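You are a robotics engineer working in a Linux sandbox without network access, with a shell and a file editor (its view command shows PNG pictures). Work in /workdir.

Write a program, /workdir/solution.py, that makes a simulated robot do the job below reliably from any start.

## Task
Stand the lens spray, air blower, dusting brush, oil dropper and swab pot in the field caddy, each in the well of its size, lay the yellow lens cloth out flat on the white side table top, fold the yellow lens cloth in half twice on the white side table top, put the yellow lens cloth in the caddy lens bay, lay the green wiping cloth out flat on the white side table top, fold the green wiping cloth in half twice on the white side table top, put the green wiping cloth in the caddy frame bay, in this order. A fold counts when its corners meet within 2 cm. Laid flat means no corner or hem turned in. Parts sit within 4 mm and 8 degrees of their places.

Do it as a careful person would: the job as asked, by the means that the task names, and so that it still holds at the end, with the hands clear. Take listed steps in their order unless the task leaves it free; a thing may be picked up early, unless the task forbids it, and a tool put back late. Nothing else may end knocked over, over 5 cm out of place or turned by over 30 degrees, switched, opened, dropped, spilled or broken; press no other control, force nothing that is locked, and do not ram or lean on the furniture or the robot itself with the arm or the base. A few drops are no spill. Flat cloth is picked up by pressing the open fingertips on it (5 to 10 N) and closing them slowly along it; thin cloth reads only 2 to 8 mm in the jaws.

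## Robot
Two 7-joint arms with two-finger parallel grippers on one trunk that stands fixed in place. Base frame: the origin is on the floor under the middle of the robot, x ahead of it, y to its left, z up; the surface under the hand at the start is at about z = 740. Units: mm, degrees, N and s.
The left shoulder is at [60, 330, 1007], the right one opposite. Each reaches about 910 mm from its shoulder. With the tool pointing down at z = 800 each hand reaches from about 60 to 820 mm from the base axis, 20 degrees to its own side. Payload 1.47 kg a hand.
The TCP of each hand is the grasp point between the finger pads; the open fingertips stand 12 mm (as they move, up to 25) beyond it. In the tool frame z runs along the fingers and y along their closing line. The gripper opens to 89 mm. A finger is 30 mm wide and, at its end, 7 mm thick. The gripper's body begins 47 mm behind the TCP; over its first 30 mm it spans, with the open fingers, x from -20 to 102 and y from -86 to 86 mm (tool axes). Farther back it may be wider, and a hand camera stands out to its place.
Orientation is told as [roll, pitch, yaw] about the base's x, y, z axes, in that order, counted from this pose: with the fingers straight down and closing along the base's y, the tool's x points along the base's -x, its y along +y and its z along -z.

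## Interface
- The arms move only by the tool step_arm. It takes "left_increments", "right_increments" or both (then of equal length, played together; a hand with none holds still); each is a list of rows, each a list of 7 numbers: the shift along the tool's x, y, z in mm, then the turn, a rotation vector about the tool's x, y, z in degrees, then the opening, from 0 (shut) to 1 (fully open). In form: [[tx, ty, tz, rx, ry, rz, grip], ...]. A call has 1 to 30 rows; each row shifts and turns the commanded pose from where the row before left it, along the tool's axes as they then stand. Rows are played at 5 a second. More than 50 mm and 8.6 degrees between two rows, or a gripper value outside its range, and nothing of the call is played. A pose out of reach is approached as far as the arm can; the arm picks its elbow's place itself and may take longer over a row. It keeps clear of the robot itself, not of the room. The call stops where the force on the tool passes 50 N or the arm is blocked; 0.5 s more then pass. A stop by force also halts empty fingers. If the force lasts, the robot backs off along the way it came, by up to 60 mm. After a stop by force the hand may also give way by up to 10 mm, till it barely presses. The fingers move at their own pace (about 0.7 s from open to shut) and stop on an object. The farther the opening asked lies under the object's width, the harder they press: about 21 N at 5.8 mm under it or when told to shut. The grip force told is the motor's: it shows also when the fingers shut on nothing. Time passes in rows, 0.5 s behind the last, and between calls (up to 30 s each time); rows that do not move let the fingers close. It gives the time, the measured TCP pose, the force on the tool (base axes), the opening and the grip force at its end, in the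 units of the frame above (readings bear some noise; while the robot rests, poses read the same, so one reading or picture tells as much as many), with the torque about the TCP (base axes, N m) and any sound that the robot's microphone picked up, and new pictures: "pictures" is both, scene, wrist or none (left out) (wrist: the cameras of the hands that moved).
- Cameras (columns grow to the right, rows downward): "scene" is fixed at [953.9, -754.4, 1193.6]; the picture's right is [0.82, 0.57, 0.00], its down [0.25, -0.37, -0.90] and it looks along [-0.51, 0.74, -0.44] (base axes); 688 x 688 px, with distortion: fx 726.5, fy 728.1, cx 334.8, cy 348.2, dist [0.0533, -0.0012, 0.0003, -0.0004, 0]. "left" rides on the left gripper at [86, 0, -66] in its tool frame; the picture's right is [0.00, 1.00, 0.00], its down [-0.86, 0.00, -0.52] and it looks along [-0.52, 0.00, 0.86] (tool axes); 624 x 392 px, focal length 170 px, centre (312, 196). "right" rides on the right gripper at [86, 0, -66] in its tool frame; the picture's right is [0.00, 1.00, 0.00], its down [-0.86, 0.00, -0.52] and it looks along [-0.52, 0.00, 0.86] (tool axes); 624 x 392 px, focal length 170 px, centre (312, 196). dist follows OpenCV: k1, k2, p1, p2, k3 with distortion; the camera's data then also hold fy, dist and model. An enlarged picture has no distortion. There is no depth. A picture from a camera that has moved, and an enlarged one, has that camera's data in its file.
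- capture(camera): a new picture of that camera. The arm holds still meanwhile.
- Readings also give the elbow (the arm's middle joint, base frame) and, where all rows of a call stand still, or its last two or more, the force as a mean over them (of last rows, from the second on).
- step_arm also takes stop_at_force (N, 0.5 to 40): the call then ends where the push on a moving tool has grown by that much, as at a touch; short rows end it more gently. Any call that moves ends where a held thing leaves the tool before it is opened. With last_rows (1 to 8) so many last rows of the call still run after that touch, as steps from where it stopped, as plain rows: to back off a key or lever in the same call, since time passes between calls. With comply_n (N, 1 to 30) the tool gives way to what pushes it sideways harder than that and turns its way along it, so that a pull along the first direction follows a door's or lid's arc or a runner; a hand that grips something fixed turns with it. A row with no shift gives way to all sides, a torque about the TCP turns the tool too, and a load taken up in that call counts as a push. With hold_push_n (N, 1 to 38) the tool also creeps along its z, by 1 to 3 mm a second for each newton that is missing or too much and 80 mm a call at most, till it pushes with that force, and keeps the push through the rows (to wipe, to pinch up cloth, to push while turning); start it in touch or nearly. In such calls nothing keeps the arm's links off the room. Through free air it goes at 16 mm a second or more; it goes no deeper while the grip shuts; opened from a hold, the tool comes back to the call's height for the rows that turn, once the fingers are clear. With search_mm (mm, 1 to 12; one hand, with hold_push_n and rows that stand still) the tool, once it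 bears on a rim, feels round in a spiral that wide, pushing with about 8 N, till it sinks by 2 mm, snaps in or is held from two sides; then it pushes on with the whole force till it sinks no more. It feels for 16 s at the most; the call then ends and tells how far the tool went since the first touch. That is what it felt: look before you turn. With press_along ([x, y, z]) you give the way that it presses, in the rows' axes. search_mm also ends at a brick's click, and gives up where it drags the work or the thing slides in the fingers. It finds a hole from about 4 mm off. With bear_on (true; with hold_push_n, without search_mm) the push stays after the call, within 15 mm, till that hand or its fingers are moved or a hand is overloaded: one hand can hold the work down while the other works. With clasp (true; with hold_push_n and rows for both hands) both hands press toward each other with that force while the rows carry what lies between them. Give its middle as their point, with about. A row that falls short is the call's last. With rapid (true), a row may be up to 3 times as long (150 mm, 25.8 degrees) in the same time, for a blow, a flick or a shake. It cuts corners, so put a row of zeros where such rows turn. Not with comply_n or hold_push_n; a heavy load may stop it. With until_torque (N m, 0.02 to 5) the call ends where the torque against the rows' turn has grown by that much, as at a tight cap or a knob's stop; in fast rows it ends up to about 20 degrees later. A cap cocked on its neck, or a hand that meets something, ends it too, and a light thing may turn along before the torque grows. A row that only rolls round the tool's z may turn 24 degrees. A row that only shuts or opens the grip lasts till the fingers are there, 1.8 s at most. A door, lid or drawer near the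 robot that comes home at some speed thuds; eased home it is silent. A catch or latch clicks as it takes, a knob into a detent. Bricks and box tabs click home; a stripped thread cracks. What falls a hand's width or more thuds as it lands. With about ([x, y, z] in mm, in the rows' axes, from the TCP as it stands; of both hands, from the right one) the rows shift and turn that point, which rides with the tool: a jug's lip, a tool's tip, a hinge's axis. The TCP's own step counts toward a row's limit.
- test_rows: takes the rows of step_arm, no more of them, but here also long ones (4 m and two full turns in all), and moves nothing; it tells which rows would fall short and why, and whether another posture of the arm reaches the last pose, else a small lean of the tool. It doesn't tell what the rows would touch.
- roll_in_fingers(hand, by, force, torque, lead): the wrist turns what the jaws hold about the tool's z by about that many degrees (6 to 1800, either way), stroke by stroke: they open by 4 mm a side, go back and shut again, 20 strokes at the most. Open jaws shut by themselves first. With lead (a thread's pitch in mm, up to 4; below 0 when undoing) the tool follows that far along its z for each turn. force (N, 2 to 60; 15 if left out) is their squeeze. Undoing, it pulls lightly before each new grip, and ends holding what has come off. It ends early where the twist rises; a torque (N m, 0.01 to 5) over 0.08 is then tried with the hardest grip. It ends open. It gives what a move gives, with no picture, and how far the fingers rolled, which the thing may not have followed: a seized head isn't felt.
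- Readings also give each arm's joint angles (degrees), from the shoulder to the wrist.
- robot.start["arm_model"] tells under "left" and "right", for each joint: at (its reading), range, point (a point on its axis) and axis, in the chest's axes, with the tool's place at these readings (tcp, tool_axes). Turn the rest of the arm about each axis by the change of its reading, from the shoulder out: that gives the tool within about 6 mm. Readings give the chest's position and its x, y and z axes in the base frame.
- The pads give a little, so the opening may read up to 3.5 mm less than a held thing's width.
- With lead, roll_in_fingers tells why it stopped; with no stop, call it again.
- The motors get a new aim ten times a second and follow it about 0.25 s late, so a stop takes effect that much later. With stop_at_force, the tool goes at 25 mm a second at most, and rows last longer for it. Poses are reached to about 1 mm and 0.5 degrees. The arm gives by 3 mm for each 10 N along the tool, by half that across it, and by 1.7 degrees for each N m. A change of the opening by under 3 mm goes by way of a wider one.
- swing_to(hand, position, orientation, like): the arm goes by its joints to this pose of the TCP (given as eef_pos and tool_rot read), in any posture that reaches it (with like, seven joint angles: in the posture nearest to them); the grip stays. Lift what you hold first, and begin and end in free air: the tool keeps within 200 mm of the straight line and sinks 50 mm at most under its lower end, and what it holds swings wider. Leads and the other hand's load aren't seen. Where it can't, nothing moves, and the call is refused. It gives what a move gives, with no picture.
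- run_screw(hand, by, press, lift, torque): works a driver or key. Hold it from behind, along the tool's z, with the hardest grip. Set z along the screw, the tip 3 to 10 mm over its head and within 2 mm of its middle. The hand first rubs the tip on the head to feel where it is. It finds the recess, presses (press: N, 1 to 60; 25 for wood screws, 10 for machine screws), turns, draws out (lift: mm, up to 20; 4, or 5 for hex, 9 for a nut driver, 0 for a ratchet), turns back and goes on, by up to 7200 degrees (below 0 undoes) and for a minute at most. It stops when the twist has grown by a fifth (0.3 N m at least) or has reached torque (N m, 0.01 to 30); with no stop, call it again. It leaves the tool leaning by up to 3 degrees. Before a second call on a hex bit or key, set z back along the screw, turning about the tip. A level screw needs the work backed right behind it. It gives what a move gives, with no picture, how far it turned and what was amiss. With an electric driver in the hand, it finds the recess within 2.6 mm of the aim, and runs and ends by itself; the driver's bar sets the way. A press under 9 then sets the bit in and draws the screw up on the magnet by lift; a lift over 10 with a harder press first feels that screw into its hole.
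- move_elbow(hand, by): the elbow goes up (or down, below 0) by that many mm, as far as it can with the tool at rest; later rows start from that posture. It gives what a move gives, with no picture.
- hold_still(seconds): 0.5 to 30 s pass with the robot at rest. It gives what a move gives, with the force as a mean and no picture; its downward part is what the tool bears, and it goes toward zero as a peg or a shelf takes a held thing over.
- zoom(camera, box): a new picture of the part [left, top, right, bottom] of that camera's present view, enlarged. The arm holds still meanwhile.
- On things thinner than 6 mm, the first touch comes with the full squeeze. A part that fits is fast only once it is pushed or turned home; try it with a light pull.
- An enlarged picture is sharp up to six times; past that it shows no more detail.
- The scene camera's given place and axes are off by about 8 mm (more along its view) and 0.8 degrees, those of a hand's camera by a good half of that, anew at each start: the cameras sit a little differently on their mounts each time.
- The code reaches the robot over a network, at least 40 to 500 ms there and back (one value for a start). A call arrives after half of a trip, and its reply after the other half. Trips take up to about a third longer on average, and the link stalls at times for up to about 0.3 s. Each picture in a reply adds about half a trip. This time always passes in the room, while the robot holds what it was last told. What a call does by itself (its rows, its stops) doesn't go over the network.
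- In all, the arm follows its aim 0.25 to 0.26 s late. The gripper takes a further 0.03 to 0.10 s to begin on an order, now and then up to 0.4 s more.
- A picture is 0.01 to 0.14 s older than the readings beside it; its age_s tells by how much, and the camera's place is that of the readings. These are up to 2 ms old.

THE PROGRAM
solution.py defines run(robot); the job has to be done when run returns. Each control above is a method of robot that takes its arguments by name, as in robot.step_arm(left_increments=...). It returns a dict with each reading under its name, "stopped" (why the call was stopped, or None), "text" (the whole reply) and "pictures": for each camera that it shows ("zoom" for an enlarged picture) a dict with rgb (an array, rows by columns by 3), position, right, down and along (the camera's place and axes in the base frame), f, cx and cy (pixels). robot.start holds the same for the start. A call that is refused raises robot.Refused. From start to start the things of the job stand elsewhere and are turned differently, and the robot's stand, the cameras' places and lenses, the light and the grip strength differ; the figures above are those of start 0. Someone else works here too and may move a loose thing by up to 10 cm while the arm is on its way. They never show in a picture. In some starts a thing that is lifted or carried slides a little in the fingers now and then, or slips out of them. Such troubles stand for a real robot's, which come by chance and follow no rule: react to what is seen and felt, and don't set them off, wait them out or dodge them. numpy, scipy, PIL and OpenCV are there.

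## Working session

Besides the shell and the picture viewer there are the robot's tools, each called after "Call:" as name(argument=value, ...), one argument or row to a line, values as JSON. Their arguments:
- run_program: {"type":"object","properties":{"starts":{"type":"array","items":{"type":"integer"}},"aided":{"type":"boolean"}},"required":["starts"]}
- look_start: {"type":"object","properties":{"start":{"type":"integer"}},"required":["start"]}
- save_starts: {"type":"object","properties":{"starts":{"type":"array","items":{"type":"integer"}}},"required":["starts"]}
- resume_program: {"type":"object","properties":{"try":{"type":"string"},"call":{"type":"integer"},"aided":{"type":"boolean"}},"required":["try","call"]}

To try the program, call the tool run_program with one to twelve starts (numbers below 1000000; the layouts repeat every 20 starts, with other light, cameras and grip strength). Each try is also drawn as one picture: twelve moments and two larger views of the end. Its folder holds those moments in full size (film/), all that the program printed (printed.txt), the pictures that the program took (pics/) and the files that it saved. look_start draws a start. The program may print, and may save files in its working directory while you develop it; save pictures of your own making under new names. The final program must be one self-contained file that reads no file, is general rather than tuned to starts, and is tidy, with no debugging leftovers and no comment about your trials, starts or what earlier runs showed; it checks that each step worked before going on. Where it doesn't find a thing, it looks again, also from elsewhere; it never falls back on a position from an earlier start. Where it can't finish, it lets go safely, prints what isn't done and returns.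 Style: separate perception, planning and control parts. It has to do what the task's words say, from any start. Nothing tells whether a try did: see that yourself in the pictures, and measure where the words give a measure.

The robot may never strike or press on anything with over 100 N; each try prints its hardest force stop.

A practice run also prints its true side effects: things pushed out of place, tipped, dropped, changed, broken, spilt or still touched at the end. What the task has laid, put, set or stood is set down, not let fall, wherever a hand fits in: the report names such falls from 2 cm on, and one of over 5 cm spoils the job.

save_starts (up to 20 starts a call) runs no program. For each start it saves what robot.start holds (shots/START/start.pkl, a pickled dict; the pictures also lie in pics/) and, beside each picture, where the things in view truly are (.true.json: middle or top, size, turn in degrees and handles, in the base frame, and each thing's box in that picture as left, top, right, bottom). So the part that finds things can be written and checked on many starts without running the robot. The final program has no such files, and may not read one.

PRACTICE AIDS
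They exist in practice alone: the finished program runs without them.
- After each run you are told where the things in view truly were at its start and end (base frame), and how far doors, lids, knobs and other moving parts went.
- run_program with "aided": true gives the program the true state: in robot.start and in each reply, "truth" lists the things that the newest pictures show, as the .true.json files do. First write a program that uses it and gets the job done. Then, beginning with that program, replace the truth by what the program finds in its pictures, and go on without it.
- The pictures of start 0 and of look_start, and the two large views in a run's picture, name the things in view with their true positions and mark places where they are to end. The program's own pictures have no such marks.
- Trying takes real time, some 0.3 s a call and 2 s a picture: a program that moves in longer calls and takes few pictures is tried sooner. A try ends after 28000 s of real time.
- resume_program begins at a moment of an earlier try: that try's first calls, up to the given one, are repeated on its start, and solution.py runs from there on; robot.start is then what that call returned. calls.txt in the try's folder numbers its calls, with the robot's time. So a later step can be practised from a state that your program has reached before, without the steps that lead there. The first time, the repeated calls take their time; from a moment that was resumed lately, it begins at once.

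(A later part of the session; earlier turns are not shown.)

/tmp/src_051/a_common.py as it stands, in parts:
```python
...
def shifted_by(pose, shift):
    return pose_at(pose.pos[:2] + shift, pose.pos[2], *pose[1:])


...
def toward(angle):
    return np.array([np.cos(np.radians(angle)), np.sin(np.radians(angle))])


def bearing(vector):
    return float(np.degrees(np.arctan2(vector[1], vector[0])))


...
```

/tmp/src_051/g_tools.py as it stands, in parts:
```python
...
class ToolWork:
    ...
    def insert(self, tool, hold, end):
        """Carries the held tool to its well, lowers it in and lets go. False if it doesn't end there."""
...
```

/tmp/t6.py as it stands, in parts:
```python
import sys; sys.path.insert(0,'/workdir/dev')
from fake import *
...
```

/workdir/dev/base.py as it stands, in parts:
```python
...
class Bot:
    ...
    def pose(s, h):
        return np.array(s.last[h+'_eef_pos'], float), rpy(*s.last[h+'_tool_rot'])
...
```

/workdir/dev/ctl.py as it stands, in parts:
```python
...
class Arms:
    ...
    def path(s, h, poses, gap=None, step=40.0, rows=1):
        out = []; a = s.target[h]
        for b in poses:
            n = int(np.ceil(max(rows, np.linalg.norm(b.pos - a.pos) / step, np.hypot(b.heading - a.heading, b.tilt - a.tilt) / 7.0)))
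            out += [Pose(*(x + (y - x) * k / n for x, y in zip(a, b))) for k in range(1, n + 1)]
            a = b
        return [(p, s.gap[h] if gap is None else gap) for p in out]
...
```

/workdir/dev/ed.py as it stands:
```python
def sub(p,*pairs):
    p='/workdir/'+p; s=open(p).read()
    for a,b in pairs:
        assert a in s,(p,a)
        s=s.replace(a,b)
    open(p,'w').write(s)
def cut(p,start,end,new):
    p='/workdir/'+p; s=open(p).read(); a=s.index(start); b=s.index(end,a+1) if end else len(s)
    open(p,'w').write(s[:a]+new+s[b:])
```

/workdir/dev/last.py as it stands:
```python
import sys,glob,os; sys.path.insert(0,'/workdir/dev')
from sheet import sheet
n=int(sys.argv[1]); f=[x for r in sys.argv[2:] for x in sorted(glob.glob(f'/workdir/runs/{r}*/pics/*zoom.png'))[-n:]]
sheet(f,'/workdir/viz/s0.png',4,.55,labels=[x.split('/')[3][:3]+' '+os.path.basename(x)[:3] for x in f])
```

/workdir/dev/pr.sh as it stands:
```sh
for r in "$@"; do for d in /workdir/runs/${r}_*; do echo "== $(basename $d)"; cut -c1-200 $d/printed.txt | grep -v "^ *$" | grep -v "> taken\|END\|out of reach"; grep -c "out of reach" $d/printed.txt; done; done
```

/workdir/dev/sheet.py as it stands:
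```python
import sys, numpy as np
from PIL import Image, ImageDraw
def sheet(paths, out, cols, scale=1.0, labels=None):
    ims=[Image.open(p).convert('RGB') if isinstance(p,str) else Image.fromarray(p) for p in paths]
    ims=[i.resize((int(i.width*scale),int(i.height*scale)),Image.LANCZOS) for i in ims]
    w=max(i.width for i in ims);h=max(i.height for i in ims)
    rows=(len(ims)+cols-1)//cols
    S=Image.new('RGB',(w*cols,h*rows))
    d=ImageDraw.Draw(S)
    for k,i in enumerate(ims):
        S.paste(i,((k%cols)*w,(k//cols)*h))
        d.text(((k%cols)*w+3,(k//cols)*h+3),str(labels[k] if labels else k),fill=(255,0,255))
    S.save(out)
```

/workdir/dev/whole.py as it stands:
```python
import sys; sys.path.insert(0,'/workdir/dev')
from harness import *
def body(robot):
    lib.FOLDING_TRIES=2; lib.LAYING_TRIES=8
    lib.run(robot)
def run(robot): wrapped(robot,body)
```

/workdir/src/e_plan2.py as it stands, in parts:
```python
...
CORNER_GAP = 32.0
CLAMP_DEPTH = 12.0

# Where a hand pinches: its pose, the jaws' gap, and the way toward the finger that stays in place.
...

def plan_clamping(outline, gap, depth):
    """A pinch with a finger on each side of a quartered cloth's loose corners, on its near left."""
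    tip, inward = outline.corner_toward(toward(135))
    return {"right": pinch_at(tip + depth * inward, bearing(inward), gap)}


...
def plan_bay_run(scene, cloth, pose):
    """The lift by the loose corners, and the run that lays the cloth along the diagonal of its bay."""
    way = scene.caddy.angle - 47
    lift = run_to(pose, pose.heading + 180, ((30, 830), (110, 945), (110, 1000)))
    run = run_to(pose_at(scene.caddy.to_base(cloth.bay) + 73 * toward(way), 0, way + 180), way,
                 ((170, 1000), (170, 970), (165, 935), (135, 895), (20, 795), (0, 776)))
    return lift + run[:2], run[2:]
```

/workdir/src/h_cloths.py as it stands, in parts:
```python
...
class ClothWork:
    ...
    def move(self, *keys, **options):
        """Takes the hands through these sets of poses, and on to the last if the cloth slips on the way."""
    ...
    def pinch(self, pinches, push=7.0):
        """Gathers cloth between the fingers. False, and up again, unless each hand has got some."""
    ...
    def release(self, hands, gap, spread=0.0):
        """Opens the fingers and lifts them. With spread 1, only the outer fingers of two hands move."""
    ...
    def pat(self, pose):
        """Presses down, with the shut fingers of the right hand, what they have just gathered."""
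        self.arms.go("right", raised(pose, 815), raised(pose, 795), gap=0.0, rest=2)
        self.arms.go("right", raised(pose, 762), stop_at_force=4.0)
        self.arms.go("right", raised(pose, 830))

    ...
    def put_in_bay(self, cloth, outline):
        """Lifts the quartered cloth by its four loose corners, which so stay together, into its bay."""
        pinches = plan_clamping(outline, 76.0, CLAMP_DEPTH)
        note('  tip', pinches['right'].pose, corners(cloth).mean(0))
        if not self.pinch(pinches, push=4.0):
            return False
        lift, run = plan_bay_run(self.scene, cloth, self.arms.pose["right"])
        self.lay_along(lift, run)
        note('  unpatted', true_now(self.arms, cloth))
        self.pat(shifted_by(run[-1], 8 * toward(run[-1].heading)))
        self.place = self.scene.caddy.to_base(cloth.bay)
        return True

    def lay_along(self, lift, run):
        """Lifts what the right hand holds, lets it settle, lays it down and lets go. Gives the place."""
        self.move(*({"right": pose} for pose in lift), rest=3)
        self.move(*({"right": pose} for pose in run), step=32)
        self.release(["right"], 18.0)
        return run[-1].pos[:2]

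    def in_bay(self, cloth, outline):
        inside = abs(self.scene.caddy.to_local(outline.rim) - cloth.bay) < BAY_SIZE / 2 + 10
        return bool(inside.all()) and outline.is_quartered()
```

Call:
resume_program(
  try="063_start148",
  call=219,
  aided=true,
)

```text
start 148: the program ran to its end; ended at 472 s after 24 calls; force stops 0; side effects: none; picture: runs/070_start148/film.png
truly, at the start (base frame, mm): dusting brush middle [279.0, -21.0, 785.0], turned -9.0 degrees; lens spray middle [399.0, 25.0, 790.0], turned -123.0 degrees; oil dropper middle [564.0, 3.0, 772.0], turned 16.0 degrees; air blower middle [466.0, -20.0, 799.0], turned 77.0 degrees; swab pot middle [322.0, 143.0, 780.0], turned 116.0 degrees; yellow lens cloth middle [367.0, 313.0, 755.0], its own corners [[290.0, 347.0, 741.0], [341.0, 320.0, 741.0], [447.0, 216.0, 741.0], [305.0, 314.0, 760.0]], 27% lying open; white side table top top [510.0, 99.0, 740.0], turned -90.0 degrees; caddy lens bay top [344.0, -177.0, 744.0], turned -90.0 degrees; green wiping cloth middle [514.0, 323.0, 757.0], its own corners [[548.0, 371.0, 741.0], [571.0, 303.0, 742.0], [555.0, 306.0, 780.0], [421.0, 348.0, 741.0]], 26% lying open; caddy frame bay top [509.0, -177.0, 744.0], turned -90.0 degrees; field caddy middle [488.0, -177.0, 757.0], turned -90.0 degrees; stub aerial middle [445.0, -349.0, 795.0], turned -90.0 degrees; stub aerial middle [445.0, -393.0, 795.0], turned -90.0 degrees; green key cap middle [283.0, -365.0, 775.0], turned -90.0 degrees; bench scale middle [595.0, -385.0, 769.0], turned -90.0 degrees; round cell middle [385.0, -415.0, 781.0], turned -90.0 degrees
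truly, at the end (base frame, mm): dusting brush middle [616.0, -118.0, 789.0], turned -32.0 degrees; lens spray middle [615.0, -177.0, 793.0], turned -152.0 degrees; oil dropper middle [617.0, -237.0, 776.0], turned -8.0 degrees; air blower middle [681.0, -135.0, 803.0], turned 58.0 degrees; swab pot middle [681.0, -221.0, 784.0], turned 49.0 degrees; yellow lens cloth middle [351.0, -196.0, 749.0], its own corners [[421.0, -244.0, 759.0], [419.0, -247.0, 752.0], [424.0, -242.0, 748.0], [414.0, -245.0, 745.0]], 24% lying open; white side table top top [510.0, 99.0, 740.0], turned -90.0 degrees; caddy lens bay top [344.0, -179.0, 744.0], turned -90.0 degrees; green wiping cloth middle [514.0, 323.0, 757.0], its own corners [[548.0, 371.0, 741.0], [571.0, 303.0, 742.0], [555.0, 306.0, 780.0], [421.0, 348.0, 741.0]], 26% lying open; caddy frame bay top [509.0, -178.0, 744.0], turned -90.0 degrees; green key cap middle [283.0, -365.0, 775.0], turned -90.0 degrees; stub aerial middle [445.0, -349.0, 795.0], turned -90.0 degrees; red key cap middle [283.0, -415.0, 775.0], turned -90.0 degrees; round cell middle [333.0, -415.0, 781.0], turned -90.0 degrees; field caddy middle [488.0, -178.0, 757.0], turned -90.0 degrees; round cell middle [385.0, -415.0, 781.0], turned -90.0 degrees
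```

```bash
cd /workdir; sh dev/pr.sh 068 069 070; python3 dev/last.py 1 068 069 070
```

```text
== 068_start148
[2 t424 r3] SEEN yellow 15838 [128.2,128.9] [0.0,3.1,3.1,1.4] open 0.26 top 766.0 [[327,59,744],[328,58,742],[325,60,741],[338,60,741]] SP 13/13
[2 t424 r3] (22 88.00 0 4.00)
[10 t447 r68]   pinched ((3.60 [346.0,41.7,764.9]))
[11 t447 r69] pinched sp 18/26 open 0.19 top 778.0 [[332,57,769],[336,52,758],[331,54,757],[344,43,751]]
[14 t458 r138] hang sp 20/29 open 0.13 top 980.0 [[292,-120,976],[287,-114,961],[291,-116,956],[279,-105,955]]
[15 t462 r157]   release ((3.60 [388.4,-222.4,775.9]))
[18 t464 r168] unpatted sp 33/36 open 0.2 top 778.0 [[398,-244,768],[395,-237,762],[399,-232,755],[392,-212,753]]
[22 t474 r194]   untwist [-6.6,-67.9,39.3,160.0,35.0,73.7,6.1]
[24 t475 r197] SEEN yellow 14459 [125.4,133.8] [4.1,26.9,2.7,3.5] open 0.22 top 772.0 [[400,-243,751],[393,-234,744],[401,-229,747],[396,-204,749]] SP 39/39
0
== 069_start148
[2 t424 r3] SEEN yellow 15838 [128.2,128.9] [0.0,3.1,3.1,1.4] open 0.26 top 766.0 [[327,59,744],[328,58,742],[325,60,741],[338,60,741]] SP 13/13
[2 t424 r3] (36 56.00 25 6.00)
[10 t442 r55]   pinched ((3.40 [360.2,29.9,771.5]))
[11 t442 r55] pinched sp 9/35 open 0.2 top 779.0 [[337,52,779],[341,53,769],[336,57,755],[332,50,744]]
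[14 t454 r121] hang sp 26/39 open 0.16 top 983.0 [[293,-135,983],[292,-133,976],[303,-142,965],[317,-140,953]]
[15 t457 r142]   release ((3.00 [377.7,-212.3,775.8]))
[18 t460 r153] unpatted sp 71/75 open 0.23 top 784.0 [[409,-254,777],[417,-251,767],[414,-252,750],[351,-224,744]]
[22 t469 r172]   untwist [-11.0,-70.8,41.6,159.4,38.3,76.7,2.5]
[24 t471 r174] SEEN yellow 16071 [130.1,155.7] [29.2,1.3,8.0,31.3] open 0.24 top 784.0 [[398,-251,782],[415,-253,766],[414,-251,752],[351,-224,745]] SP 70/73
0
== 070_start148
[2 t424 r3] SEEN yellow 15838 [128.2,128.9] [0.0,3.1,3.1,1.4] open 0.26 top 766.0 [[327,59,744],[328,58,742],[325,60,741],[338,60,741]] SP 13/13
[2 t424 r3] (24 72.00 25 5.00)
[10 t443 r58]   pinched ((4.30 [350.8,37.0,768.9]))
[11 t443 r59] pinched sp 10/26 open 0.2 top 776.0 [[327,56,767],[336,52,761],[330,51,754],[332,50,742]]
[14 t455 r118] hang sp 12/33 open 0.16 top 985.0 [[297,-125,985],[294,-124,972],[303,-123,966],[306,-124,953]]
[15 t458 r144]   release ((4.30 [386.8,-220.6,776.7]))
[18 t460 r158] unpatted sp 6/34 open 0.22 top 781.0 [[418,-243,779],[417,-240,771],[418,-245,756],[412,-243,746]]
[22 t470 r178]   untwist [-9.9,-69.1,41.3,159.0,37.2,75.6,4.1]
[24 t472 r180] SEEN yellow 15711 [131.5,135.5] [4.4,5.9,3.7,2.6] open 0.24 top 771.0 [[421,-244,759],[419,-247,752],[424,-242,748],[414,-245,745]] SP 10/16
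0
```

View /workdir/viz/s0.png

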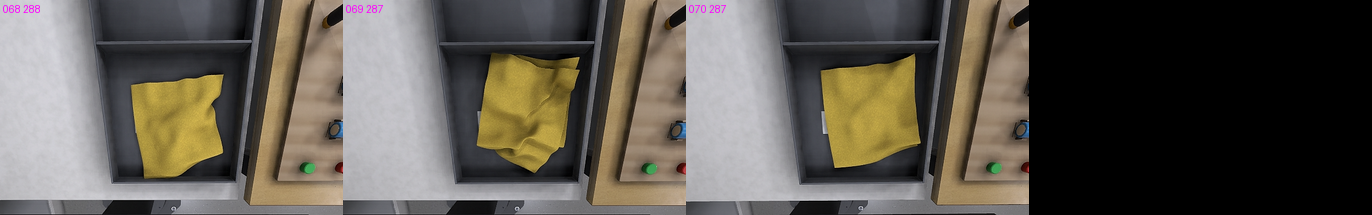

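```bash
cd /workdir; cat > /tmp/e1.py <<'E'
import sys; sys.path.insert(0,'/workdir/dev')
from ed import *
sub('src/h_cloths.py',
('plan_clamping(outline, 76.0, CLAMP_DEPTH)','plan_clamping(outline, 76.0, 25.0, tilt=25.0)'),
('''        if not self.pinch(pinches, push=4.0):
            return False
        lift, run = plan_bay_run(self.scene, cloth, self.arms.pose["right"])
        self.lay_along(lift, run)
''','''        if not self.pinch(pinches, push=5.0):
            return False
        lift, run = plan_bay_run(self.scene, cloth, self.arms.pose["right"]._replace(tilt=0.0))
        self.move(*({"right": pose} for pose in lift), rest=3)
        self.move(*({"right": pose} for pose in run), step=32)
        self.release(["right"], 18.0)
'''),
('self.pat(shifted_by(run[-1], 8 * toward(run[-1].heading)))','self.pat(shifted_by(run[-1], -18 * toward(run[-1].heading)))'))
cut('src/h_cloths.py','    def lay_along','    def in_bay','')
sub('src/e_plan2.py',('def plan_clamping(outline, gap, depth):','def plan_clamping(outline, gap, depth, tilt=0.0):'),('bearing(inward), gap)}','bearing(inward), gap, tilt=tilt)}'),('\nCLAMP_DEPTH = 12.0',''),('+ 73 * toward(way)','+ 47 * toward(way)'))
E
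python3 /tmp/e1.py; tail -32 src/h_cloths.py; sed -i 's/LAYING_TRIES=8/LAYING_TRIES=10/' dev/whole.py; cp dev/whole.py solution.py; timeout 300 python3 /tmp/t6.py 2>&1 | tail -5
```

```text
        return True

    def even_corners(self, cloth, outline):
        """Nudges the quartered cloth's loose corners together from both sides."""
        pinches = plan_clamping(outline, 80.0, 5.0)
        note('  tip', pinches['right'].pose, corners(cloth).mean(0))
        if not self.press_on(pinches, 3.0):
            return False
        self.arms.set_gaps(pinches, 24.0, 10, hold_push_n=3.0)
        self.release(pinches, 80.0)
        note('  unpatted', true_now(self.arms, cloth))
        self.pat(pinches["right"].pose)
        return True

    def put_in_bay(self, cloth, outline):
        """Lifts the quartered cloth by its four loose corners, which so stay together, into its bay."""
        pinches = plan_clamping(outline, 76.0, 25.0, tilt=25.0)
        note('  tip', pinches['right'].pose, corners(cloth).mean(0))
        if not self.pinch(pinches, push=5.0):
            return False
        lift, run = plan_bay_run(self.scene, cloth, self.arms.pose["right"]._replace(tilt=0.0))
        self.move(*({"right": pose} for pose in lift), rest=3)
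        self.move(*({"right": pose} for pose in run), step=32)
        self.release(["right"], 18.0)
        note('  unpatted', true_now(self.arms, cloth))
        self.pat(shifted_by(run[-1], -18 * toward(run[-1].heading)))
        self.place = self.scene.caddy.to_base(cloth.bay)
        return True

    def in_bay(self, cloth, outline):
        inside = abs(self.scene.caddy.to_local(outline.rim) - cloth.bay) < BAY_SIZE / 2 + 10
        return bool(inside.all()) and outline.is_quartered()
6 [560. 148.] lean -28 calls 201 max elbow y 302 j6 17 1 [(187, 'right', array([375.,  13., 920.]), array([-24.,  10.,  83., 122., -38.,  63., 116.]))] [(187, 'right', array([375.,  13., 920.]), array([-24.,  10.,  83., 122., -38.,  63., 116.]))]
8 [510.  99.] lean -59 calls 213 max elbow y 363 j6 17 0 [] []
10 [510. 148.] lean -52 calls 224 max elbow y 371 j6 16 0 [] []
14 [610. 148.] lean -38 calls 169 max elbow y 255 j6 18 0 [] []
18 [610.  99.] lean -71 calls 170 max elbow y 242 j6 21 1 [(83, 'right', array([ 488., -224.,  900.]), array([ -70.,   -9.,   82.,  129.,   11.,   51., -128.]))] [(83, 'right', array([ 488., -224.,  900.]), array([ -70.,   -9.,   82.,  129.,   11.,   51., -128.]))]
```

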